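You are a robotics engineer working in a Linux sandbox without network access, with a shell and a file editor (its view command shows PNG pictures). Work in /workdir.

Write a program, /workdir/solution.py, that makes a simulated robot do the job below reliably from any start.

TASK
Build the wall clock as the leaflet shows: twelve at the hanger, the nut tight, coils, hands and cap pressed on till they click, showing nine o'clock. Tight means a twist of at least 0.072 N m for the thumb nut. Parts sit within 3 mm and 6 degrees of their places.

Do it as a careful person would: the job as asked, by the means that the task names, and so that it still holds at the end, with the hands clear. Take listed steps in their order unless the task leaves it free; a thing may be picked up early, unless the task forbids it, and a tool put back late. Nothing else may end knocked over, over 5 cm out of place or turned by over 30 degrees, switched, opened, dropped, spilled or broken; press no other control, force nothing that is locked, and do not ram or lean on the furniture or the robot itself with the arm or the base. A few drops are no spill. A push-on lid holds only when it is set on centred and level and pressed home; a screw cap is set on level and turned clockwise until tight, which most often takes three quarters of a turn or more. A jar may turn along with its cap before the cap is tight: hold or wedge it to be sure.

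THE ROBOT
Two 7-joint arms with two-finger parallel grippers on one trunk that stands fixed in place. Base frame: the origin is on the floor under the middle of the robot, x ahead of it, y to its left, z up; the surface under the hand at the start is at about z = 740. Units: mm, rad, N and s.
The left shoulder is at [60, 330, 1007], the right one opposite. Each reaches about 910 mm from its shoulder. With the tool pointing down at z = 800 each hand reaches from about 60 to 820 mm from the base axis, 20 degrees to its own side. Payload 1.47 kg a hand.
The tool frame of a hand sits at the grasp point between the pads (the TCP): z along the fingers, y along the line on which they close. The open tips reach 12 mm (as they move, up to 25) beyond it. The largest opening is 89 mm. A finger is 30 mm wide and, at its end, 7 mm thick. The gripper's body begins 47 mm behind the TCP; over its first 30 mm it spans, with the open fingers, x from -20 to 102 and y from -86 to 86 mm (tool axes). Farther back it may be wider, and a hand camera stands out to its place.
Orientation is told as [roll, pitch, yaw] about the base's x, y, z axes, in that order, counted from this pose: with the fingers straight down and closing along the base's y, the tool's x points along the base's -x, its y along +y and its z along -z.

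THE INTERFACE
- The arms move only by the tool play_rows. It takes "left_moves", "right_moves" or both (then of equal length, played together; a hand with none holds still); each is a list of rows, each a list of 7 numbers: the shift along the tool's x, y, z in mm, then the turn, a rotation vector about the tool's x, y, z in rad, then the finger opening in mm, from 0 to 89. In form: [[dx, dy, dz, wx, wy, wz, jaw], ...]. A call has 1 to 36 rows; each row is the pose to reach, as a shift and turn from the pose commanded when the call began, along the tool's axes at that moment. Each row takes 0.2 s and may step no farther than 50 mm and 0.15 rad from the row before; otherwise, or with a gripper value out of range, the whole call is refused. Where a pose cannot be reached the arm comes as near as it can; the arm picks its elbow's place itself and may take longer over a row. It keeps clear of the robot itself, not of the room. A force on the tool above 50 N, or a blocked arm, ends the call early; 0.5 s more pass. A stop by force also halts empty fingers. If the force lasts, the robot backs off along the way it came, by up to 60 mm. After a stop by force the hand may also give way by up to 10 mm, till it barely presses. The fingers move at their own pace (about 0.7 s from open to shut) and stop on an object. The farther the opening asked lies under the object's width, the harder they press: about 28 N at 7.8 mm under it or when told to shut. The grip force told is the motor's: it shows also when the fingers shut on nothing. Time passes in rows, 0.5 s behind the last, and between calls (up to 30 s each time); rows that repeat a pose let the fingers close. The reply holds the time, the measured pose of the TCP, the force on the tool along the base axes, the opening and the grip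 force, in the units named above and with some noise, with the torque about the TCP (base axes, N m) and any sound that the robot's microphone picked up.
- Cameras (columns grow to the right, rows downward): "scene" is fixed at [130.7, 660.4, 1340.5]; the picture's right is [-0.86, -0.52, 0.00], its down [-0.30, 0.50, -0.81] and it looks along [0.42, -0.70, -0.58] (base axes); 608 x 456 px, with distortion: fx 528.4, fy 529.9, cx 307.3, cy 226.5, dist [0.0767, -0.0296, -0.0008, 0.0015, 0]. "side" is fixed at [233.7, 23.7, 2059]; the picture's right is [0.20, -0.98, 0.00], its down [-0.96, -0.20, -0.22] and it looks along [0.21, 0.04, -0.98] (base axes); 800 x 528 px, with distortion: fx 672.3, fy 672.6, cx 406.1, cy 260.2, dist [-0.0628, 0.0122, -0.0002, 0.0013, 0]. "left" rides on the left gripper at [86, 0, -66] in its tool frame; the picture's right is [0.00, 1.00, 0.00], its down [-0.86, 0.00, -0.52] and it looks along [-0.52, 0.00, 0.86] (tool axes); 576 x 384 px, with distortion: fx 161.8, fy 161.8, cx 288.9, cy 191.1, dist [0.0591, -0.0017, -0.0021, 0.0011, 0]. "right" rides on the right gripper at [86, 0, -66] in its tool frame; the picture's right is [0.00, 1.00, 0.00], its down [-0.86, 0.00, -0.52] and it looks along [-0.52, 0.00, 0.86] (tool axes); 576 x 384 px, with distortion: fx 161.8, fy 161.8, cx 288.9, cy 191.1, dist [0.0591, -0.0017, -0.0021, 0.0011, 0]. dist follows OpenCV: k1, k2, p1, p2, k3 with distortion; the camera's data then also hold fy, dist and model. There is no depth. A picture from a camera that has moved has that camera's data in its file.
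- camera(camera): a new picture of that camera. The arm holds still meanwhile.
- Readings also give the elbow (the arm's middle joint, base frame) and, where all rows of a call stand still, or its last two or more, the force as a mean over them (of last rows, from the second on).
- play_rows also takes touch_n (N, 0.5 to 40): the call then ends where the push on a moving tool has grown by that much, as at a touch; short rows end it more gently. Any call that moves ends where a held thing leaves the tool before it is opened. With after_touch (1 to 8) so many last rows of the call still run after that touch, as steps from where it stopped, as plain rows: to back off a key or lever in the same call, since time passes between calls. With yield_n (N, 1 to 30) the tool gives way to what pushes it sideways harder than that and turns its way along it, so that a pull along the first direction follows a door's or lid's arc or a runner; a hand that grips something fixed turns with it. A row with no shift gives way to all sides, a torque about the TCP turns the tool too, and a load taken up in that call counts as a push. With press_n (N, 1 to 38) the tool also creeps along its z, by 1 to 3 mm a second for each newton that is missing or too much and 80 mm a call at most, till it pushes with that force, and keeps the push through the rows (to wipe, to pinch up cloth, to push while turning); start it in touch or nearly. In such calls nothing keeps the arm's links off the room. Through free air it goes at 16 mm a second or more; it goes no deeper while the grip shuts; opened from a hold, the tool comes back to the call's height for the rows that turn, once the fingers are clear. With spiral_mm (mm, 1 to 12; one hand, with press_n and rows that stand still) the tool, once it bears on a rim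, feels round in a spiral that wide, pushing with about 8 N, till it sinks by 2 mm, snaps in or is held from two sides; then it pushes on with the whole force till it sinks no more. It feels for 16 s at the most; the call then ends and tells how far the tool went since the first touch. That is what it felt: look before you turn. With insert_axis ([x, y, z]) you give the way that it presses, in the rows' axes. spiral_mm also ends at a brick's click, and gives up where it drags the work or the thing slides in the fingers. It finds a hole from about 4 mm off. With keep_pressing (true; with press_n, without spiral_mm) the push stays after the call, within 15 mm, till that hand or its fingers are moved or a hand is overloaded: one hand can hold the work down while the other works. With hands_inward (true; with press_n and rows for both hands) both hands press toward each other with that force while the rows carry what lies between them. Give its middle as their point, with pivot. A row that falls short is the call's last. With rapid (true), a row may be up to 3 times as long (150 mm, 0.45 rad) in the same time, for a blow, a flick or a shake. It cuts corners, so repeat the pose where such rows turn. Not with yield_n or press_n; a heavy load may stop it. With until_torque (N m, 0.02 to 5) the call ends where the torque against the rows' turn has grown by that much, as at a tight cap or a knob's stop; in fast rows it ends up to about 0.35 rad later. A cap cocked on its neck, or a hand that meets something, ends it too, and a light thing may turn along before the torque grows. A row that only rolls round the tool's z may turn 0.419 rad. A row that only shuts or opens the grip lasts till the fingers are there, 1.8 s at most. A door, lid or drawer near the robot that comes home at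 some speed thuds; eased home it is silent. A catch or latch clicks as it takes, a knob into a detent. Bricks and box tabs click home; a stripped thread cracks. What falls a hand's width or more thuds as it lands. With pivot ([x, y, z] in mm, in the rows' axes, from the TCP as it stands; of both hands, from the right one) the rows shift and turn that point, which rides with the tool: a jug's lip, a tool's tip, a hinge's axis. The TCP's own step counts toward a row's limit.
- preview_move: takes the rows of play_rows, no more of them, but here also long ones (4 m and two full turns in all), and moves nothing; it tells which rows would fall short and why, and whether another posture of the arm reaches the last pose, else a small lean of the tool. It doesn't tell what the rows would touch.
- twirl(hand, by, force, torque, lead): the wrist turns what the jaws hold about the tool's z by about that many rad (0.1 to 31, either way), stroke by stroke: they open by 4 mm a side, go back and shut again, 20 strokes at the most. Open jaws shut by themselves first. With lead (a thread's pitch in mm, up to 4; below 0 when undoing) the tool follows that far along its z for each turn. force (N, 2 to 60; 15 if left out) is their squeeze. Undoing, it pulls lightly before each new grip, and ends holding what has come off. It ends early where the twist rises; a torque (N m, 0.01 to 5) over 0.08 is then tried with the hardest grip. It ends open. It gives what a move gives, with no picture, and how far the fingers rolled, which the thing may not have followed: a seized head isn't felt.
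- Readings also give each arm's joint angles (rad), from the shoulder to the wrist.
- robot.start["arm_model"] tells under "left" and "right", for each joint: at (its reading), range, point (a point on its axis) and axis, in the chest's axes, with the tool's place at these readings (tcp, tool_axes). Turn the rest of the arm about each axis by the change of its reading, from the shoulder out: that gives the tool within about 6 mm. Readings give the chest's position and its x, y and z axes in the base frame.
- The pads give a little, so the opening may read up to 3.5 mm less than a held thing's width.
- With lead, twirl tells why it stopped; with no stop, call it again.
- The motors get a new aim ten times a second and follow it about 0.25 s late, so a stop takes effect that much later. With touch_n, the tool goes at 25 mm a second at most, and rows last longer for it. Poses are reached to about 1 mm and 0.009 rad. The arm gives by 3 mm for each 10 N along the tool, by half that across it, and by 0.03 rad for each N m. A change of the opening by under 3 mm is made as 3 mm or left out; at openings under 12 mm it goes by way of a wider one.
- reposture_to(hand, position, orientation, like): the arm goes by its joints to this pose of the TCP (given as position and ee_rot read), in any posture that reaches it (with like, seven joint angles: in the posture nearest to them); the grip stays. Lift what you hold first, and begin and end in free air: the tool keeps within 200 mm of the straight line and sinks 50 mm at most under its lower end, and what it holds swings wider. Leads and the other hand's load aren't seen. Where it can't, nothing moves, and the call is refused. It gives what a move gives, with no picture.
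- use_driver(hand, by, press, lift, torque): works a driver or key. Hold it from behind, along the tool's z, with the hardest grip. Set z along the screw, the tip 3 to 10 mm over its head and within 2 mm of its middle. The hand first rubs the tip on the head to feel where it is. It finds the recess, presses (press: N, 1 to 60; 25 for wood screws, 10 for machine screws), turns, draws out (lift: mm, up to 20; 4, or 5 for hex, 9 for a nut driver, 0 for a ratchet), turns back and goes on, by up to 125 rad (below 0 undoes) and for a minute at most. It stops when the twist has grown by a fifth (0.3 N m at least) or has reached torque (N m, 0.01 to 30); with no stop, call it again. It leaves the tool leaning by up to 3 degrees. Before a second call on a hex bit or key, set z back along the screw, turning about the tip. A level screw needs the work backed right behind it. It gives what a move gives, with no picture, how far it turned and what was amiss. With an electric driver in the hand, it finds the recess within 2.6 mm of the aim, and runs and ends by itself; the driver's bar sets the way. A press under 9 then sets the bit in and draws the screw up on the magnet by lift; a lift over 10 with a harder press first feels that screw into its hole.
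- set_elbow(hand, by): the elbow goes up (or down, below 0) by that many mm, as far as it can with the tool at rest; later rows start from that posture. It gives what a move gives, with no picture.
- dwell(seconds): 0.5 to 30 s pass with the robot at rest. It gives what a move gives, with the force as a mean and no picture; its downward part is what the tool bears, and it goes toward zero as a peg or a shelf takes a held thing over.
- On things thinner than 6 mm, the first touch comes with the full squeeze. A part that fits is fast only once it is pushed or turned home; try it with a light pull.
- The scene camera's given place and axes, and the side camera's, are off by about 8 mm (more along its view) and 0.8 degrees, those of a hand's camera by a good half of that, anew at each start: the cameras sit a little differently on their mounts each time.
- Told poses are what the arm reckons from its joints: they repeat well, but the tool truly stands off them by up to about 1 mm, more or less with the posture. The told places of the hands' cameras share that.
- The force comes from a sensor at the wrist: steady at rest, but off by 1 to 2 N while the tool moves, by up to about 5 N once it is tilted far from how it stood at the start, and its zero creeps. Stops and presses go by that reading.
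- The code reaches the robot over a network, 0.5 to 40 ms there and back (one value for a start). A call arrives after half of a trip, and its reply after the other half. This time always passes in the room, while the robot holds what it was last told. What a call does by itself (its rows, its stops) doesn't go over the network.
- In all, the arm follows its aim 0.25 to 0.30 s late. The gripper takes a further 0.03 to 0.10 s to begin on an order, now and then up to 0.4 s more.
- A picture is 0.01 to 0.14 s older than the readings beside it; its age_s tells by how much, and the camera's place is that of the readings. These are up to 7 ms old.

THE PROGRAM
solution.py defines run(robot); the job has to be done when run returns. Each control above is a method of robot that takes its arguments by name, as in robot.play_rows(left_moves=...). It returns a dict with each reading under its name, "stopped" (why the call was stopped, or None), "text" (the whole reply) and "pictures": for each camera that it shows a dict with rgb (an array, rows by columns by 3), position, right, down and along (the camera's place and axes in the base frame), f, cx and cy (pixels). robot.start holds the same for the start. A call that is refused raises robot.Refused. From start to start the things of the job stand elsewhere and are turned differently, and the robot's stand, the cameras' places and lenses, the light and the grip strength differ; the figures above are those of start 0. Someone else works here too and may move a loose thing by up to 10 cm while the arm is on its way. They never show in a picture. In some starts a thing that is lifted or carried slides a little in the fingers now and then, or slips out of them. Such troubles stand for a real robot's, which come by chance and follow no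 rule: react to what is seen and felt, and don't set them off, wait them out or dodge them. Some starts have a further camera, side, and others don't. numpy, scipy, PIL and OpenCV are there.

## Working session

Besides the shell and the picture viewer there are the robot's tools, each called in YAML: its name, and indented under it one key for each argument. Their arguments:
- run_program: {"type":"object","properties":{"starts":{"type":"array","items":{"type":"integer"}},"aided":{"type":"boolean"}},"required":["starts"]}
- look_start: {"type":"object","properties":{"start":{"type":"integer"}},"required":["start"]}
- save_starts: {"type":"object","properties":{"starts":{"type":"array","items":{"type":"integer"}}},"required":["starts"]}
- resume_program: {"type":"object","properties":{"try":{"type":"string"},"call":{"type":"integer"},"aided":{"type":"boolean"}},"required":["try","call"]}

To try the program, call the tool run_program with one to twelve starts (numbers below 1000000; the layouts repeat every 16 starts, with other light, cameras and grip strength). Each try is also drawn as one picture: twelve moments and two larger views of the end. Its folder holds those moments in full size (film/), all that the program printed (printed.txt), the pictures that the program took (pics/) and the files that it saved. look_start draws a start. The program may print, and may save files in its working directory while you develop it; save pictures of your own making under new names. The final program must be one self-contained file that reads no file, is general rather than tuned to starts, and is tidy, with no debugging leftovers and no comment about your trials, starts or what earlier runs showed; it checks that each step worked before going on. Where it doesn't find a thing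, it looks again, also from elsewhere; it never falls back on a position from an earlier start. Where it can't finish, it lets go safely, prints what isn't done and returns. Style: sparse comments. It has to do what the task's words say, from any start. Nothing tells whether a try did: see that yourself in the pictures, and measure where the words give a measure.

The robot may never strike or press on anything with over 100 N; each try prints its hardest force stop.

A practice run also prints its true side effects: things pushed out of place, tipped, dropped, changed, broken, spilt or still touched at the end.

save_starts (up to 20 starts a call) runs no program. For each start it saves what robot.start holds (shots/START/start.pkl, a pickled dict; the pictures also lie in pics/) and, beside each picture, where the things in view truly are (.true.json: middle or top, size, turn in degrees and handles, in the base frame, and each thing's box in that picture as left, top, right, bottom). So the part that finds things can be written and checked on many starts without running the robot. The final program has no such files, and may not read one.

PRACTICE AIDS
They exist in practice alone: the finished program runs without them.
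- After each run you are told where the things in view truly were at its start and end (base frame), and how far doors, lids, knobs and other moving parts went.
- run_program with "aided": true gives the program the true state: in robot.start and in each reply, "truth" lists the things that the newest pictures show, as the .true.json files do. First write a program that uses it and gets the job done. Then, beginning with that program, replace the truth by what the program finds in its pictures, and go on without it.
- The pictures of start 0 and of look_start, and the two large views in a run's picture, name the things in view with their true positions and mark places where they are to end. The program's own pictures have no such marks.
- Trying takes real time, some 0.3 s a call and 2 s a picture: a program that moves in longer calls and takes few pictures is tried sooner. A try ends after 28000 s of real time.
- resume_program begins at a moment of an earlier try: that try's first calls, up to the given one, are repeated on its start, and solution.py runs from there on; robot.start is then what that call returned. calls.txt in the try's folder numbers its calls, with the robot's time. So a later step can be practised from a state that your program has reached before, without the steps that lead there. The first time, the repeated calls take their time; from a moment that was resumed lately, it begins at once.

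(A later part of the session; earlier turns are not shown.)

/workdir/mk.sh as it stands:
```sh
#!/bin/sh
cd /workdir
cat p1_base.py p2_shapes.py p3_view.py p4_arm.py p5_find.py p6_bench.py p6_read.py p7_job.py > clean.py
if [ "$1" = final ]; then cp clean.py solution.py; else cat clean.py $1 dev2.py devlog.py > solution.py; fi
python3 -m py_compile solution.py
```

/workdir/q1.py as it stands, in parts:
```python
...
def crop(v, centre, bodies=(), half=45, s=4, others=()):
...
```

```bash
cd /workdir && cat ev.sh lg.sh; for d in runs/050_*; do echo $d; grep -n -B3 'feel_cap' $d/out.txt | cut -c1-200 | head -12; done 2>&1 | head -120
```

```text
#!/bin/sh
# ev.sh RUN lo hi [pattern] [width]
awk -v lo=$2 -v hi=$3 '{if ($1 ~ /^#[0-9]+$/) n=substr($1,2)+0; if (n>=lo && n<=hi) print}' /workdir/runs/$1/out.txt | grep -E "${4:-.}" | sed -E 's/ \[[0-9.]+s\]$//; s/^ +//; s/ t[0-9]+ / /; s/\[ +/[/g; s/ +/ /g' | cut -c1-${5:-170}
#!/bin/sh
# lg.sh RUN lo hi : raw log between calls
awk -v lo=$2 -v hi=$3 '{if ($1 ~ /^[0-9]+$/) n=$1; if (n>=lo && n<=hi) print}' /workdir/runs/$1/log.txt | sed 's/; the commanded pose now lies on the row.s line, as far along as the tool got//; s/the force on the tool changed by as much as was asked/TOUCH/; s/play_rows //' | cut -c1-${4:-230}
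runs/050_start110
224-  #594 t1507 locate cap p[494.2 -65.4 752. ] yaw 46.1 tilt 120 sc 0.06 | err [ 6.6 42.3  3.2] T0 [1.2s]
225-  #600 t1524 locate cap p[500.6 -66.3 750. ] yaw -81.4 tilt 90 sc 0.09 | err [ 5.  44.8  4. ] T0 [2.0s]
226-  #600 t1524 locate cap p[ 489.  -113.4  740. ] yaw 72.0 tilt 0 sc 0.58 | err [-1.  -1.4 -0.3] T0 [1.5s]
227:  #600 t1524 feel_cap cap p[ 489.  -113.4  740. ] yaw 72.0 tilt 0 sc 0.58 | err [-1.  -1.4 -0.3] T0 <- tilt 0 [0.0s]
runs/050_start2000
203-  #530 t1381 locate cap p[360.6 -47.2 740. ] yaw 66.9 tilt 0 sc 0.37 | err [-0.4 -0.2 -0.3] T0 [1.7s]
204-  #533 t1395 lower short 4.19 foot None F  [0.0s]
205-  #536 t1403 lower short 3.19 foot None F  [0.0s]
206:  #537 t1404 feel_cap cap p[360.6 -47.2 740. ] yaw 66.9 tilt 0 sc 0.37 | err [-0.4 -0.2 -0.3] T0 <- tilt 0 [0.0s]
runs/050_start2001
209-  #547 t1423 locate cap p[454.9 -81.2 752. ] yaw 11.9 tilt 0 sc 0.57 | err [-0.1 -0.2 -0.3] T0 [1.8s]
210-  #550 t1437 lower short 4.79 foot None F  [0.0s]
211-  #553 t1445 lower short 3.29 foot None F  [0.0s]
212:  #554 t1446 feel_cap cap p[454.9 -81.2 752. ] yaw 11.9 tilt 0 sc 0.57 | err [-0.1 -0.2 -0.3] T0 <- tilt 0 [0.0s]
runs/050_start2003
237-  #615 t1637 locate cap p[427.7 -25.4 740. ] yaw 37.0 tilt 0 sc 0.41 | err [ 0.7 -0.4 -0.3] T0 [1.9s]
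238-  #618 t1650 lower short 5.89 foot None F  [0.0s]
239-  #621 t1657 lower short 4.39 foot None F  [0.0s]
240:  #622 t1658 feel_cap cap p[427.7 -25.4 740. ] yaw 37.0 tilt 0 sc 0.41 | err [ 0.7 -0.4 -0.3] T0 <- tilt 0 [0.0s]
runs/050_start3014
205-  #545 t1444 locate cap p[ 521.5 -169.1  740. ] yaw 12.1 tilt 0 sc 0.50 | err [-0.5 -0.1 -0.3] T0 [1.7s]
206-  #548 t1457 lower short 4.99 foot None F  [0.0s]
207-  #551 t1465 lower short 3.39 foot None F  [0.0s]
208:  #552 t1466 feel_cap cap p[ 521.5 -169.1  740. ] yaw 12.1 tilt 0 sc 0.50 | err [-0.5 -0.1 -0.3] T0 <- tilt 0 [0.0s]
runs/050_start3023
193-  #533 t1401 locate cap p[464.7 -80.9 752. ] yaw -64.0 tilt 0 sc 0.53 | err [-0.3  0.1 -0.3] T0 [1.8s]
194-  #536 t1415 lower short 4.59 foot None F  [0.0s]
195-  #539 t1423 lower short 3.29 foot None F  [0.0s]
196:  #540 t1424 feel_cap cap p[464.7 -80.9 752. ] yaw -64.0 tilt 0 sc 0.53 | err [-0.3  0.1 -0.3] T0 <- tilt 0 [0.0s]
runs/050_start4001
220-  #571 t1481 locate cap p[454.8 -80.8 752. ] yaw 54.3 tilt 0 sc 0.54 | err [-0.2  0.2 -0.3] T0 [1.8s]
221-  #574 t1495 lower short 5.19 foot None F  [0.0s]
222-  #577 t1502 lower short 3.29 foot None F  [0.0s]
223:  #578 t1504 feel_cap cap p[454.8 -80.8 752. ] yaw 54.3 tilt 0 sc 0.54 | err [-0.2  0.2 -0.3] T0 <- tilt 0 [0.0s]
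runs/050_start4014
198-  #526 t1384 locate cap p[ 494.7 -114.6  746.1] yaw 64.3 tilt 90 sc 0.50 | err [-0.4 -0.2  0.1] T0 [1.9s]
199-  #530 t1400 lower short 5.79 foot None F  [0.0s]
200-  #533 t1408 lower short 4.29 foot None F  [0.0s]
201:  #534 t1409 feel_cap cap p[ 490.2 -112.5  740. ] yaw 32.5 tilt 0 sc 0.48 | err [ 0.2 -0.5 -0.3] T0 <- tilt 90 [0.0s]
runs/050_start4015
179-  #493 t1280 locate cap p[464.6 -80.7 752. ] yaw 35.0 tilt 0 sc 0.41 | err [-0.4  0.3 -0.3] T0 [2.2s]
180-  #496 t1295 lower short 4.69 foot None F  [0.0s]
181-  #499 t1303 lower short 3.29 foot None F  [0.0s]
182:  #500 t1304 feel_cap cap p[464.6 -80.7 752. ] yaw 35.0 tilt 0 sc 0.41 | err [-0.4  0.3 -0.3] T0 <- tilt 0 [0.0s]
runs/050_start4017
222-  #565 t1448 locate cap p[454.3 -81.1 752. ] yaw -14.2 tilt 0 sc 0.53 | err [-0.7 -0.1 -0.3] T0 [1.7s]
223-  #568 t1462 lower short 4.89 foot None F  [0.0s]
224-  #571 t1470 lower short 3.39 foot None F  [0.0s]
225:  #572 t1471 feel_cap cap p[454.3 -81.1 752. ] yaw -14.2 tilt 0 sc 0.53 | err [-0.7 -0.1 -0.3] T0 <- tilt 0 [0.0s]
```

```bash
cd /workdir && ./ev.sh 050_start3014 485 555 '.' 190 | head -50; echo; ./ev.sh 050_start3014 125 175 '.' 190 | head -40
```

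```text
#490 locate cap p[552.9 -164.3 740. ] yaw 0.1 tilt 0 sc 0.49 | err [0.9 -0.3 -0.3] T67
#496 locate cap p[552.9 -164.2 740. ] yaw -1.7 tilt 0 sc 0.54 | err [0.9 -0.2 -0.3] T67
#499 lower short 6.49 foot None F 
#502 lower short 14.89 foot None F 
Once more, as the cap isn't felt where it was seen
#504 recover done
#510 confirm face 0.37
#510 sight_post shaft p[607.1 138.8 760. ] yaw 0.0 tilt 0 sc 0.00 clock face p[607.1 138.8 776. ] yaw -0.1 tilt 0 sc 0.37 | err [0.1 -0.2 0.4] T0 dyaw -0.1
#518 locate cap p[536.5 -170.6 751.3] yaw 180.0 tilt 165 sc 0.54 | err [-0.1 -0.6 -0.2] T155
#524 locate cap p[536.4 -170.5 751.3] yaw 180.0 tilt 165 sc 0.55 | err [-0.1 -0.5 -0.2] T155
#524 examine cap at [554. -163. 740.] -> cap p[536.4 -170.5 751.3] yaw 180.0 tilt 165 sc 0.55 | err [-0.1 -0.5 -0.2] T155
#524 plan_fitting None
#527 roll left [546.8 -170.5 774.1] -> [510.5 -170.5 774.1] stopped None
#539 locate cap p[521.4 -169.2 740. ] yaw 9.4 tilt 0 sc 0.59 | err [-0.6 -0.2 -0.3] T0
#545 locate cap p[521.5 -169.1 740. ] yaw 12.1 tilt 0 sc 0.50 | err [-0.5 -0.1 -0.3] T0
#548 lower short 4.99 foot None F 
#551 lower short 3.39 foot None F 
#552 feel_cap cap p[521.5 -169.1 740. ] yaw 12.1 tilt 0 sc 0.50 | err [-0.5 -0.1 -0.3] T0 <- tilt 0
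#552 examine cap at [520. -171. 740.] -> cap p[521.5 -169.1 740. ] yaw 12.1 tilt 0 sc 0.50 | err [-0.5 -0.1 -0.3] T0
#552 plan_fitting az -60 lean 0 x_up 0.00 pt [0. 0. 21.5] jaw 25
#554 fit1 cap shift [-0.1 0.1 0. ] tool [-0.2 0. 0. ] sc 0.30

#125 confirm dial 0.72
#125 sight_face face p[642.9 334.9 762.4] yaw -50.1 tilt 0 sc 0.00 | err [-0.1 -0.1 0.8] T0 dyaw -0.1
#127 fit1 dial shift [-0.1 0.1 0. ] tool [-0.2 0.1 0. ] sc 0.80
#129 seize left width 8.1
#132 refcheck case [-0.4 0.1 0. ] 0.12
#132 fit1 dial shift [1.1 1.1 -0.9] tool [0.7 -1.4 0.9] sc 0.31
#132 held_as_seen expected [608.1 139.9 822.8] seen dial p[609.2 141. 821.9] yaw -2.6 tilt 2 sc 0.31 | err [1.3 -0.2 1.3] T1 dyaw -6.6
#133 hover [630.6 212. 804.7]
#134 lower short 13.61 foot [608.6 139.9 788.3] F 
#136 lower short 13.21 foot [608.5 139.7 787.9] F 
#138 lower short 13.21 foot [608.6 139.4 787.9] F 
#140 lower short 13.01 foot [609.1 139.6 787.6] F 
#142 lower short 13.01 foot [608.9 139.9 787.6] F 
Once more, as the face doesn't go on
#146 lower short 4.91 foot [643.6 336.2 766.7] F 
#148 recover done
#156 confirm dial 0.78
#156 sight_face face p[642.8 335.4 762.3] yaw 8.5 tilt 0 sc 0.00 | err [-0.2 -0.6 0.7] T0 dyaw -0.5
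#164 confirm case 0.41
#164 sight_case case p[607.8 139.7 752. ] yaw -0.1 tilt 0 sc 0.41 | err [-0.2 -0.3 0. ] T0
#164 fit_movement True movement p[607.3 139.3 760.8] yaw -0.3 tilt 0 sc 0.39 | err [0.3 0.2 1.1] T0 dyaw -0.3
#166 fit1 dial shift [0.1 0.2 0. ] tool [0. -0.2 0. ] sc 0.76
#168 seize left width 8.1
#171 refcheck case [-0.2 0.1 0. ] 0.13
#171 fit1 dial shift [0. 0.6 0. ] tool [-0.2 -0.5 -0. ] sc 0.72
#171 held_as_seen expected [608.2 139.2 821.8] seen dial p[608.2 139.7 821.8] yaw 0.2 tilt 0 sc 0.72 | err [0.2 -0.3 0.2] T0 dyaw 0.2
#172 hover [634.1 210.2 805.5]
#173 lower short 2.10 foot [608. 139.4 776.6] F 
#173 ease_in off [0.4 0.2 0.6]
```

```bash
cd /workdir && ./ev.sh 050_start2001 435 480 '.' 190 | head -40; echo; ./ev.sh 050_start3023 415 460 '.' 190 | head -40
```

```text
#440 locate minute p[657.4 -159.6 742. ] yaw 34.2 tilt 18 sc 0.36 | err [-1.2 1.3 -0.1] T18 dyaw -1.8
#448 locate minute p[657.5 -159.9 742. ] yaw 34.8 tilt 18 sc 0.27 | err [-1.2 1.1 -0.2] T18 dyaw -1.2
#448 examine minute at [660. -157. 740.] -> minute p[657.5 -159.9 742. ] yaw 34.8 tilt 18 sc 0.27 | err [-1.2 1.1 -0.2] T18 dyaw -1.2
#448 plan_fitting None
#448 plan_ferry right az -143 lean 8 x_up 0.00 pt [-10. -0. 24.4] jaw 19
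#450 fit1 minute shift [0.3 -0.5 0. ] tool [0.1 -0.6 -0.1] sc 0.34
Once more, as the grip missed the minute hand
#454 recover done
#466 confirm face 0.36
#466 sight_post shaft p[557. 140.7 760. ] yaw 0.0 tilt 0 sc 0.00 clock face p[557. 140.7 776. ] yaw -0.7 tilt 0 sc 0.36 | err [0. -0.3 0.4] T0 dyaw 0.3
#478 locate minute p[665.1 -170.9 740. ] yaw 29.3 tilt 0 sc 0.46 | err [-0.5 0.9 0.5] T0 dyaw 0.3
#478 examine minute at [660. -157. 740.] -> minute p[665.1 -170.9 740. ] yaw 29.3 tilt 0 sc 0.46 | err [-0.5 0.9 0.5] T0 dyaw 0.3
#478 plan_fitting None
#478 plan_ferry right az -101 lean 0 x_up 0.00 pt [-10. -0. 22.9] jaw 24

#418 locate minute p[645.4 -143.6 747. ] yaw -1.6 tilt 55 sc 0.39 | err [0.4 -0. 2.3] T53 dyaw 5.4
#426 locate minute p[645.4 -143.6 746.9] yaw -1.6 tilt 55 sc 0.41 | err [0.5 0. 2.3] T53 dyaw 5.4
#426 examine minute at [650. -147. 740.] -> minute p[645.4 -143.6 746.9] yaw -1.6 tilt 55 sc 0.41 | err [0.5 0. 2.3] T53 dyaw 5.4
#426 plan_fitting None
#426 plan_ferry left az -67 lean 28 x_up 0.00 pt [-11.5 -0. 25.9] jaw 19
#431 fit1 minute shift [-0.6 -1.7 0. ] tool [1.4 1.1 -0.6] sc 0.38
Once more, as the grip missed the minute hand
#435 recover done
#441 confirm face 0.38
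#441 sight_post shaft p[557.6 141.2 760. ] yaw 0.0 tilt 0 sc 0.00 clock face p[557.6 141.2 776. ] yaw -0.6 tilt 0 sc 0.38 | err [0.6 -0.8 0.4] T0 dyaw -0.6
#451 locate minute p[648.9 -148.3 741. ] yaw 7.6 tilt 0 sc 0.63 | err [-0.3 -0.6 1.5] T0 dyaw 0.6
#451 examine minute at [648. -148. 740.] -> minute p[648.9 -148.3 741. ] yaw 7.6 tilt 0 sc 0.63 | err [-0.3 -0.6 1.5] T0 dyaw 0.6
#451 plan_fitting None
#451 plan_ferry None None
#451 plan_ferry None None
#455 lower short 1.87 foot None F 
#457 drag right [648.9 -159.3 771.7] -> [644. -186.9 771.7] stopped stopped in row 3 (right hand): the held thing left the tool; the commanded pose is now the measured one
```

```bash
cd /workdir && ./mk.sh final && awk 'length>120' solution.py | wc -l && wc solution.py && cp solution.py bak_final/solution_051.py && md5sum solution.py && grep -n 'open(\|pickle\|truth\|import ' solution.py; python3 -m pyflakes solution.py 2>&1 | head
```

```text
0
 1946 12236 96705 solution.py
c49b360bf6869ff0a7d03afa4b4ff996  solution.py
6:import contextlib
7:import itertools
8:import math
9:from functools import cached_property, lru_cache
11:import cv2
12:import numpy as np
13:from scipy import ndimage
14:from scipy.optimize import least_squares
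15:from scipy.spatial.transform import Rotation
python3.13: No module named pyflakes
```

run_program:
  starts: [5000,5001,5002,5003,5004,5005,5006,5007,5008,5009,5010,5011]

```text
start 5000: the program ran to its end; ended at 1428 s after 548 calls; force stops 0; side effects: none; picture: runs/051_start5000/film.png
truly, at the start (base frame, mm): clock movement middle [733.0, 7.0, 776.0], turned 12.0 degrees; pink clock face middle [643.0, 335.0, 768.0], turned -140.0 degrees; hour coil middle [514.0, 9.0, 760.0], turned -94.0 degrees; hour coil middle [548.0, -71.0, 760.0], turned 31.0 degrees; hour coil middle [593.0, 15.0, 760.0], turned -90.0 degrees; hour coil middle [593.0, -45.0, 760.0], turned -90.0 degrees; thumb nut middle [593.0, -105.0, 756.0], turned -90.0 degrees; hour hand middle [631.0, -29.0, 755.0], turned 94.0 degrees; minute hand middle [738.0, -104.0, 755.0], turned -60.0 degrees; pearl cap middle [599.0, -179.0, 746.0], turned -72.0 degrees; clock case middle [621.0, 140.0, 769.0], turned -90.0 degrees; green work board middle [643.0, 140.0, 757.0], turned -90.0 degrees
truly, at the end (base frame, mm): clock movement middle [599.0, 142.0, 785.0], turned -91.0 degrees; pink clock face middle [607.0, 142.0, 782.0], turned -91.0 degrees; hour coil middle [668.0, 140.0, 788.0], turned -68.0 degrees; hour coil middle [606.0, 82.0, 788.0], turned -22.0 degrees; hour coil middle [548.0, 143.0, 788.0], turned 111.0 degrees; hour coil middle [609.0, 202.0, 788.0], turned 65.0 degrees; thumb nut middle [607.0, 142.0, 784.0], turned -75.0 degrees; hour hand middle [608.0, 155.0, 793.0], turned -94.0 degrees; minute hand middle [627.0, 142.0, 801.0], turned -90.0 degrees; pearl cap middle [607.0, 142.0, 810.0], turned -127.0 degrees
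The clock is built.

start 5001: the program ran to its end; ended at 1380 s after 544 calls; force stops 0; side effects: none; picture: runs/051_start5001/film.png
truly, at the start (base frame, mm): clock movement middle [680.0, -79.0, 776.0], turned 113.0 degrees; pink clock face middle [593.0, 285.0, 768.0], turned -140.0 degrees; hour coil middle [436.0, -15.0, 748.0], turned -81.0 degrees; hour coil middle [390.0, -83.0, 748.0], turned -65.0 degrees; hour coil middle [506.0, -17.0, 760.0], turned -4.0 degrees; hour coil middle [543.0, -95.0, 760.0], turned -90.0 degrees; thumb nut middle [523.0, -160.0, 756.0], turned 123.0 degrees; hour hand middle [610.0, -72.0, 755.0], turned -98.0 degrees; minute hand middle [633.0, -153.0, 755.0], turned -84.0 degrees; pearl cap middle [331.0, -87.0, 746.0], turned -83.0 degrees; clock case middle [571.0, 90.0, 769.0], turned -90.0 degrees; green work board middle [593.0, 90.0, 757.0], turned -90.0 degrees
truly, at the end (base frame, mm): clock movement middle [548.0, 91.0, 785.0], turned -91.0 degrees; pink clock face middle [556.0, 91.0, 782.0], turned -90.0 degrees; hour coil middle [497.0, 91.0, 788.0], turned 113.0 degrees; hour coil middle [557.0, 31.0, 788.0], turned -112.0 degrees; hour coil middle [557.0, 151.0, 788.0], turned 105.0 degrees; hour coil middle [617.0, 91.0, 788.0], turned -45.0 degrees; thumb nut middle [556.0, 91.0, 784.0], turned 139.0 degrees; hour hand middle [556.0, 104.0, 793.0], turned -91.0 degrees; minute hand middle [576.0, 92.0, 801.0], turned -89.0 degrees; pearl cap middle [556.0, 91.0, 810.0], turned -53.0 degrees
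Once more, as the nut slipped in the fingers
The clock is built.

start 5002: the program ran to its end; ended at 1361 s after 533 calls; force stops 0; side effects: none; picture: runs/051_start5002/film.png
truly, at the start (base frame, mm): clock movement middle [763.0, 160.0, 776.0], turned 24.0 degrees; pink clock face middle [643.0, 335.0, 768.0], turned -140.0 degrees; hour coil middle [483.0, -9.0, 748.0], turned 17.0 degrees; hour coil middle [520.0, -52.0, 760.0], turned 154.0 degrees; hour coil middle [593.0, 15.0, 760.0], turned -90.0 degrees; hour coil middle [564.0, -40.0, 760.0], turned 110.0 degrees; thumb nut middle [548.0, -137.0, 756.0], turned -118.0 degrees; hour hand middle [656.0, -41.0, 755.0], turned -41.0 degrees; minute hand middle [686.0, -126.0, 755.0], turned -96.0 degrees; pearl cap middle [356.0, -45.0, 746.0], turned -52.0 degrees; clock case middle [621.0, 140.0, 769.0], turned -90.0 degrees; green work board middle [643.0, 140.0, 757.0], turned -90.0 degrees
truly, at the end (base frame, mm): clock movement middle [599.0, 141.0, 785.0], turned -91.0 degrees; pink clock face middle [606.0, 141.0, 782.0], turned -90.0 degrees; hour coil middle [606.0, 81.0, 788.0], turned -52.0 degrees; hour coil middle [667.0, 141.0, 788.0], turned -159.0 degrees; hour coil middle [607.0, 201.0, 788.0], turned 22.0 degrees; hour coil middle [547.0, 142.0, 788.0], turned -32.0 degrees; thumb nut middle [607.0, 141.0, 784.0], turned -103.0 degrees; hour hand middle [607.0, 154.0, 793.0], turned -90.0 degrees; minute hand middle [627.0, 141.0, 801.0], turned -90.0 degrees; pearl cap middle [607.0, 141.0, 810.0], turned -23.0 degrees
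The clock is built.

start 5003: the program ran to its end; ended at 1545 s after 599 calls; force stops 0; side effects: none; picture: runs/051_start5003/film.png
truly, at the start (base frame, mm): clock movement middle [754.0, -119.0, 776.0], turned 29.0 degrees; pink clock face middle [643.0, 235.0, 768.0], turned -140.0 degrees; hour coil middle [473.0, -2.0, 748.0], turned -100.0 degrees; hour coil middle [541.0, -106.0, 760.0], turned -50.0 degrees; hour coil middle [593.0, -85.0, 760.0], turned -90.0 degrees; hour coil middle [593.0, -145.0, 760.0], turned -90.0 degrees; thumb nut middle [561.0, -216.0, 756.0], turned 151.0 degrees; hour hand middle [655.0, -127.0, 755.0], turned 68.0 degrees; minute hand middle [617.0, -190.0, 755.0], turned 110.0 degrees; pearl cap middle [470.0, -195.0, 746.0], turned 88.0 degrees; clock case middle [621.0, 40.0, 769.0], turned -90.0 degrees
truly, at the end (base frame, mm): clock movement middle [598.0, 41.0, 785.0], turned -90.0 degrees; pink clock face middle [606.0, 41.0, 782.0], turned -90.0 degrees; hour coil middle [607.0, 101.0, 788.0], turned 29.0 degrees; hour coil middle [607.0, -19.0, 788.0], turned -95.0 degrees; hour coil middle [667.0, 41.0, 788.0], turned -66.0 degrees; hour coil middle [547.0, 41.0, 788.0], turned 135.0 degrees; thumb nut middle [606.0, 41.0, 784.0], turned 59.0 degrees; hour hand middle [606.0, 54.0, 793.0], turned -89.0 degrees; minute hand middle [626.0, 41.0, 801.0], turned -90.0 degrees; pearl cap middle [606.0, 41.0, 810.0], turned -113.0 degrees
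The clock is built.

start 5004: the program ran to its end; ended at 1410 s after 533 calls; force stops 0; side effects: none; picture: runs/051_start5004/film.png
truly, at the start (base frame, mm): clock movement middle [775.0, 119.0, 776.0], turned -2.0 degrees; pink clock face middle [643.0, 285.0, 768.0], turned -140.0 degrees; hour coil middle [509.0, -17.0, 760.0], turned -67.0 degrees; hour coil middle [504.0, -93.0, 760.0], turned -172.0 degrees; hour coil middle [574.0, -15.0, 760.0], turned -100.0 degrees; hour coil middle [593.0, -95.0, 760.0], turned -90.0 degrees; thumb nut middle [576.0, -183.0, 756.0], turned -27.0 degrees; hour hand middle [638.0, -103.0, 755.0], turned 77.0 degrees; minute hand middle [752.0, -169.0, 755.0], turned -6.0 degrees; pearl cap middle [554.0, -148.0, 758.0], turned 115.0 degrees; clock case middle [621.0, 90.0, 769.0], turned -90.0 degrees
truly, at the end (base frame, mm): clock movement middle [599.0, 92.0, 785.0], turned -91.0 degrees; pink clock face middle [607.0, 92.0, 782.0], turned -90.0 degrees; hour coil middle [608.0, 151.0, 788.0], turned 68.0 degrees; hour coil middle [667.0, 91.0, 788.0], turned -123.0 degrees; hour coil middle [606.0, 31.0, 788.0], turned 142.0 degrees; hour coil middle [547.0, 92.0, 788.0], turned 135.0 degrees; thumb nut middle [607.0, 92.0, 784.0], turned -86.0 degrees; hour hand middle [606.0, 104.0, 793.0], turned -87.0 degrees; minute hand middle [627.0, 92.0, 801.0], turned -89.0 degrees; pearl cap middle [607.0, 92.0, 810.0], turned 80.0 degrees
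The clock is built.

start 5005: the program ran to its end; ended at 1372 s after 551 calls; force stops 0; side effects: none; picture: runs/051_start5005/film.png
truly, at the start (base frame, mm): clock movement middle [719.0, 104.0, 776.0], turned -16.0 degrees; pink clock face middle [593.0, 335.0, 768.0], turned -140.0 degrees; hour coil middle [395.0, 30.0, 748.0], turned 113.0 degrees; hour coil middle [440.0, -67.0, 753.0], turned -89.0 degrees; hour coil middle [543.0, 15.0, 760.0], turned -90.0 degrees; hour coil middle [543.0, -45.0, 760.0], turned -90.0 degrees; thumb nut middle [543.0, -105.0, 756.0], turned -90.0 degrees; hour hand middle [588.0, -7.0, 755.0], turned -135.0 degrees; minute hand middle [663.0, -96.0, 755.0], turned -159.0 degrees; pearl cap middle [476.0, -154.0, 746.0], turned -106.0 degrees; clock case middle [571.0, 140.0, 769.0], turned -90.0 degrees; green work board middle [593.0, 140.0, 757.0], turned -90.0 degrees
truly, at the end (base frame, mm): clock movement middle [548.0, 141.0, 785.0], turned -91.0 degrees; pink clock face middle [556.0, 141.0, 782.0], turned -90.0 degrees; hour coil middle [556.0, 80.0, 788.0], turned 68.0 degrees; hour coil middle [496.0, 141.0, 788.0], turned -88.0 degrees; hour coil middle [556.0, 200.0, 788.0], turned 23.0 degrees; hour coil middle [616.0, 140.0, 788.0], turned -46.0 degrees; thumb nut middle [556.0, 141.0, 784.0], turned -77.0 degrees; hour hand middle [556.0, 153.0, 793.0], turned -92.0 degrees; minute hand middle [576.0, 141.0, 801.0], turned -90.0 degrees; pearl cap middle [556.0, 141.0, 810.0], turned 142.0 degrees; clock case middle [569.0, 140.0, 769.0], turned -90.0 degrees
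The clock is built.

start 5006: the program ran to its end; ended at 1532 s after 612 calls; force stops 0; side effects: none; picture: runs/051_start5006/film.png
truly, at the start (base frame, mm): clock movement middle [772.0, -14.0, 776.0], turned -9.0 degrees; pink clock face middle [643.0, 335.0, 768.0], turned -140.0 degrees; hour coil middle [538.0, 15.0, 760.0], turned -90.0 degrees; hour coil middle [552.0, -33.0, 760.0], turned 8.0 degrees; hour coil middle [593.0, 15.0, 760.0], turned -90.0 degrees; hour coil middle [593.0, -45.0, 760.0], turned -90.0 degrees; thumb nut middle [577.0, -85.0, 756.0], turned -77.0 degrees; hour hand middle [711.0, -50.0, 755.0], turned 70.0 degrees; minute hand middle [669.0, -148.0, 752.0], turned 26.0 degrees; pearl cap middle [490.0, -112.0, 746.0], turned -67.0 degrees; clock case middle [621.0, 140.0, 769.0], turned -90.0 degrees; green work board middle [643.0, 140.0, 757.0], turned -90.0 degrees
truly, at the end (base frame, mm): clock movement middle [598.0, 142.0, 785.0], turned -91.0 degrees; pink clock face middle [606.0, 142.0, 782.0], turned -91.0 degrees; hour coil middle [547.0, 142.0, 788.0], turned 105.0 degrees; hour coil middle [606.0, 81.0, 788.0], turned -58.0 degrees; hour coil middle [607.0, 201.0, 788.0], turned 23.0 degrees; hour coil middle [667.0, 140.0, 788.0], turned -67.0 degrees; thumb nut middle [606.0, 141.0, 784.0], turned -66.0 degrees; hour hand middle [606.0, 154.0, 793.0], turned -92.0 degrees; minute hand middle [626.0, 141.0, 801.0], turned -90.0 degrees; pearl cap middle [606.0, 141.0, 810.0], turned -83.0 degrees
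The clock is built.

start 5007: the program ran to its end; ended at 1659 s after 637 calls; force stops 0; side effects: none; picture: runs/051_start5007/film.png
truly, at the start (base frame, mm): clock movement middle [656.0, -66.0, 776.0], turned 106.0 degrees; pink clock face middle [593.0, 335.0, 768.0], turned -140.0 degrees; hour coil middle [488.0, 15.0, 760.0], turned -90.0 degrees; hour coil middle [458.0, -27.0, 760.0], turned 101.0 degrees; hour coil middle [543.0, 15.0, 760.0], turned -90.0 degrees; hour coil middle [513.0, -45.0, 760.0], turned -120.0 degrees; thumb nut middle [543.0, -105.0, 756.0], turned -90.0 degrees; hour hand middle [587.0, -31.0, 755.0], turned -48.0 degrees; minute hand middle [665.0, -147.0, 745.0], turned -98.0 degrees; pearl cap middle [465.0, -81.0, 758.0], turned -56.0 degrees; clock case middle [571.0, 140.0, 769.0], turned -90.0 degrees; green work board middle [593.0, 140.0, 757.0], turned -90.0 degrees
truly, at the end (base frame, mm): clock movement middle [548.0, 141.0, 785.0], turned -91.0 degrees; pink clock face middle [556.0, 141.0, 782.0], turned -90.0 degrees; hour coil middle [496.0, 141.0, 788.0], turned 111.0 degrees; hour coil middle [616.0, 140.0, 788.0], turned 158.0 degrees; hour coil middle [557.0, 201.0, 788.0], turned 22.0 degrees; hour coil middle [556.0, 81.0, 788.0], turned -159.0 degrees; thumb nut middle [556.0, 141.0, 784.0], turned -77.0 degrees; hour hand middle [555.0, 153.0, 793.0], turned -88.0 degrees; minute hand middle [576.0, 141.0, 801.0], turned -90.0 degrees; pearl cap middle [556.0, 141.0, 810.0], turned 137.0 degrees; clock case middle [569.0, 140.0, 769.0], turned -91.0 degrees
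Once more, as the movement slipped in the fingers
Once more, as the grip missed the minute hand
The clock is built.

start 5008: the program ran to its end; ended at 1345 s after 528 calls; force stops 0; side effects: none; picture: runs/051_start5008/film.png
truly, at the start (base frame, mm): clock movement middle [706.0, -112.0, 776.0], turned 91.0 degrees; pink clock face middle [593.0, 285.0, 768.0], turned -140.0 degrees; hour coil middle [438.0, 20.0, 748.0], turned -64.0 degrees; hour coil middle [426.0, -100.0, 747.0], turned -155.0 degrees; hour coil middle [543.0, -35.0, 760.0], turned -90.0 degrees; hour coil middle [543.0, -95.0, 760.0], turned -90.0 degrees; thumb nut middle [519.0, -138.0, 756.0], turned 101.0 degrees; hour hand middle [610.0, -72.0, 755.0], turned -98.0 degrees; minute hand middle [638.0, -193.0, 755.0], turned -141.0 degrees; pearl cap middle [361.0, -47.0, 746.0], turned -148.0 degrees; clock case middle [571.0, 90.0, 769.0], turned -90.0 degrees; green work board middle [593.0, 90.0, 757.0], turned -90.0 degrees
truly, at the end (base frame, mm): clock movement middle [548.0, 92.0, 785.0], turned -90.0 degrees; pink clock face middle [556.0, 92.0, 782.0], turned -90.0 degrees; hour coil middle [497.0, 91.0, 788.0], turned 111.0 degrees; hour coil middle [557.0, 31.0, 788.0], turned 76.0 degrees; hour coil middle [617.0, 91.0, 788.0], turned -68.0 degrees; hour coil middle [557.0, 151.0, 788.0], turned 44.0 degrees; thumb nut middle [556.0, 92.0, 784.0], turned 101.0 degrees; hour hand middle [556.0, 104.0, 793.0], turned -91.0 degrees; minute hand middle [576.0, 91.0, 801.0], turned -91.0 degrees; pearl cap middle [556.0, 92.0, 810.0], turned -138.0 degrees
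The clock is built.

start 5009: the program ran to its end; ended at 1819 s after 731 calls; force stops 0; side effects: none; picture: runs/051_start5009/film.png
truly, at the start (base frame, mm): clock movement middle [664.0, -41.0, 776.0], turned -80.0 degrees; pink clock face middle [593.0, 335.0, 768.0], turned -140.0 degrees; hour coil middle [431.0, 25.0, 748.0], turned 21.0 degrees; hour coil middle [407.0, -21.0, 748.0], turned -117.0 degrees; hour coil middle [535.0, 25.0, 760.0], turned -141.0 degrees; hour coil middle [543.0, -45.0, 760.0], turned -90.0 degrees; thumb nut middle [504.0, -164.0, 744.0], turned -23.0 degrees; hour hand middle [587.0, -19.0, 755.0], turned 127.0 degrees; minute hand middle [674.0, -149.0, 751.0], turned -51.0 degrees; pearl cap middle [455.0, -81.0, 758.0], turned 63.0 degrees; clock case middle [571.0, 140.0, 769.0], turned -90.0 degrees; green work board middle [593.0, 140.0, 757.0], turned -90.0 degrees
truly, at the end (base frame, mm): clock movement middle [550.0, 142.0, 785.0], turned -91.0 degrees; pink clock face middle [558.0, 142.0, 782.0], turned -90.0 degrees; hour coil middle [498.0, 142.0, 788.0], turned -152.0 degrees; hour coil middle [558.0, 81.0, 788.0], turned -159.0 degrees; hour coil middle [558.0, 201.0, 788.0], turned -27.0 degrees; hour coil middle [618.0, 141.0, 788.0], turned -45.0 degrees; thumb nut middle [558.0, 142.0, 784.0], turned -167.0 degrees; hour hand middle [558.0, 154.0, 793.0], turned -91.0 degrees; minute hand middle [578.0, 142.0, 801.0], turned -91.0 degrees; pearl cap middle [558.0, 142.0, 810.0], turned 92.0 degrees; clock case middle [571.0, 141.0, 769.0], turned -90.0 degrees
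Once more, as the movement slipped in the fingers
Once more, as the movement slipped in the fingers
Once more, as the nut slides over the thread, so it is upside down
Once more, as the minute hand slipped in the fingers
Once more, as the grip missed the minute hand
The clock is built.

start 5010: the program ran to its end; ended at 1751 s after 678 calls; force stops 0; side effects: none; picture: runs/051_start5010/film.png
truly, at the start (base frame, mm): clock movement middle [707.0, -38.0, 776.0], turned 69.0 degrees; pink clock face middle [593.0, 285.0, 768.0], turned -140.0 degrees; hour coil middle [488.0, -35.0, 760.0], turned -90.0 degrees; hour coil middle [458.0, -90.0, 760.0], turned 149.0 degrees; hour coil middle [543.0, -35.0, 760.0], turned -90.0 degrees; hour coil middle [543.0, -95.0, 760.0], turned -90.0 degrees; thumb nut middle [543.0, -155.0, 756.0], turned -90.0 degrees; hour hand middle [669.0, -134.0, 755.0], turned 19.0 degrees; minute hand middle [587.0, -193.0, 754.0], turned -15.0 degrees; pearl cap middle [441.0, -169.0, 746.0], turned 109.0 degrees; clock case middle [571.0, 90.0, 769.0], turned -90.0 degrees; green work board middle [593.0, 90.0, 757.0], turned -90.0 degrees
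truly, at the end (base frame, mm): clock movement middle [549.0, 92.0, 785.0], turned -90.0 degrees; pink clock face middle [557.0, 92.0, 782.0], turned -90.0 degrees; hour coil middle [617.0, 91.0, 788.0], turned -45.0 degrees; hour coil middle [558.0, 151.0, 788.0], turned -61.0 degrees; hour coil middle [497.0, 91.0, 788.0], turned 111.0 degrees; hour coil middle [557.0, 31.0, 788.0], turned -135.0 degrees; thumb nut middle [557.0, 92.0, 784.0], turned -87.0 degrees; hour hand middle [557.0, 104.0, 793.0], turned -91.0 degrees; minute hand middle [577.0, 92.0, 801.0], turned -91.0 degrees; pearl cap middle [557.0, 92.0, 810.0], turned -34.0 degrees
The clock is built.

start 5011: the program ran to its end; ended at 1543 s after 592 calls; force stops 0; side effects: none; picture: runs/051_start5011/film.png
truly, at the start (base frame, mm): clock movement middle [817.0, 176.0, 776.0], turned -86.0 degrees; pink clock face middle [693.0, 335.0, 768.0], turned -140.0 degrees; hour coil middle [525.0, 58.0, 748.0], turned 79.0 degrees; hour coil middle [532.0, -9.0, 747.0], turned -73.0 degrees; hour coil middle [632.0, 11.0, 760.0], turned -135.0 degrees; hour coil middle [643.0, -45.0, 760.0], turned -90.0 degrees; thumb nut middle [643.0, -105.0, 756.0], turned -90.0 degrees; hour hand middle [697.0, -7.0, 755.0], turned -92.0 degrees; minute hand middle [741.0, -123.0, 755.0], turned -68.0 degrees; pearl cap middle [427.0, -25.0, 746.0], turned 21.0 degrees; clock case middle [671.0, 140.0, 769.0], turned -90.0 degrees; green work board middle [693.0, 140.0, 757.0], turned -90.0 degrees
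truly, at the end (base frame, mm): clock movement middle [648.0, 142.0, 785.0], turned -90.0 degrees; pink clock face middle [656.0, 141.0, 782.0], turned -90.0 degrees; hour coil middle [597.0, 141.0, 788.0], turned -68.0 degrees; hour coil middle [657.0, 81.0, 788.0], turned 22.0 degrees; hour coil middle [717.0, 141.0, 788.0], turned -121.0 degrees; hour coil middle [657.0, 201.0, 788.0], turned 24.0 degrees; thumb nut middle [656.0, 142.0, 784.0], turned -174.0 degrees; hour hand middle [656.0, 154.0, 793.0], turned -91.0 degrees; minute hand middle [676.0, 142.0, 801.0], turned -89.0 degrees; pearl cap middle [656.0, 142.0, 810.0], turned 52.0 degrees
The clock is built.
```

```bash
cd /workdir && cat > mont.py <<'E'
import sys, glob, os
from PIL import Image, ImageDraw
runs = sys.argv[2:]
W,H=384,256
im = Image.new('RGB',(W*4,H*((len(runs)+3)//4)))
for i,r in enumerate(runs):
    ps = sorted(glob.glob(f'runs/{r}/pics/*left*.png'), key=lambda p:int(os.path.basename(p).split('_')[0]))
    a = Image.open(ps[-2]).convert('RGB'); w,h=a.size
    a = a.crop((w//2-144,h//2-96,w//2+144,h//2+96)).resize((W,H),Image.LANCZOS)
    ImageDraw.Draw(a).text((4,4),r,fill=(255,255,0))
    im.paste(a,(W*(i%4),H*(i//4)))
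im.save(sys.argv[1])
E
python3 mont.py v/ends051.png $(ls runs | grep '^051_'); ls runs/051_start5000; for d in runs/051_*; do echo -n "$d clicks: "; grep -ci 'click' $d/calls.txt; done; head -5 runs/051_start5000/calls.txt | cut -c1-300
```

```text
calls.txt
film
film.png
pics
printed.txt
solution.py
runs/051_start5000 clicks: 0
runs/051_start5001 clicks: 0
runs/051_start5002 clicks: 0
runs/051_start5003 clicks: 0
runs/051_start5004 clicks: 0
runs/051_start5005 clicks: 0
runs/051_start5006 clicks: 0
runs/051_start5007 clicks: 0
runs/051_start5008 clicks: 0
runs/051_start5009 clicks: 0
runs/051_start5010 clicks: 0
runs/051_start5011 clicks: 0
1 3.5 s reposture_to
2 7.0 s reposture_to
3 11.0 s play_rows
4 11.0 s camera
5 14.0 s play_rows
```

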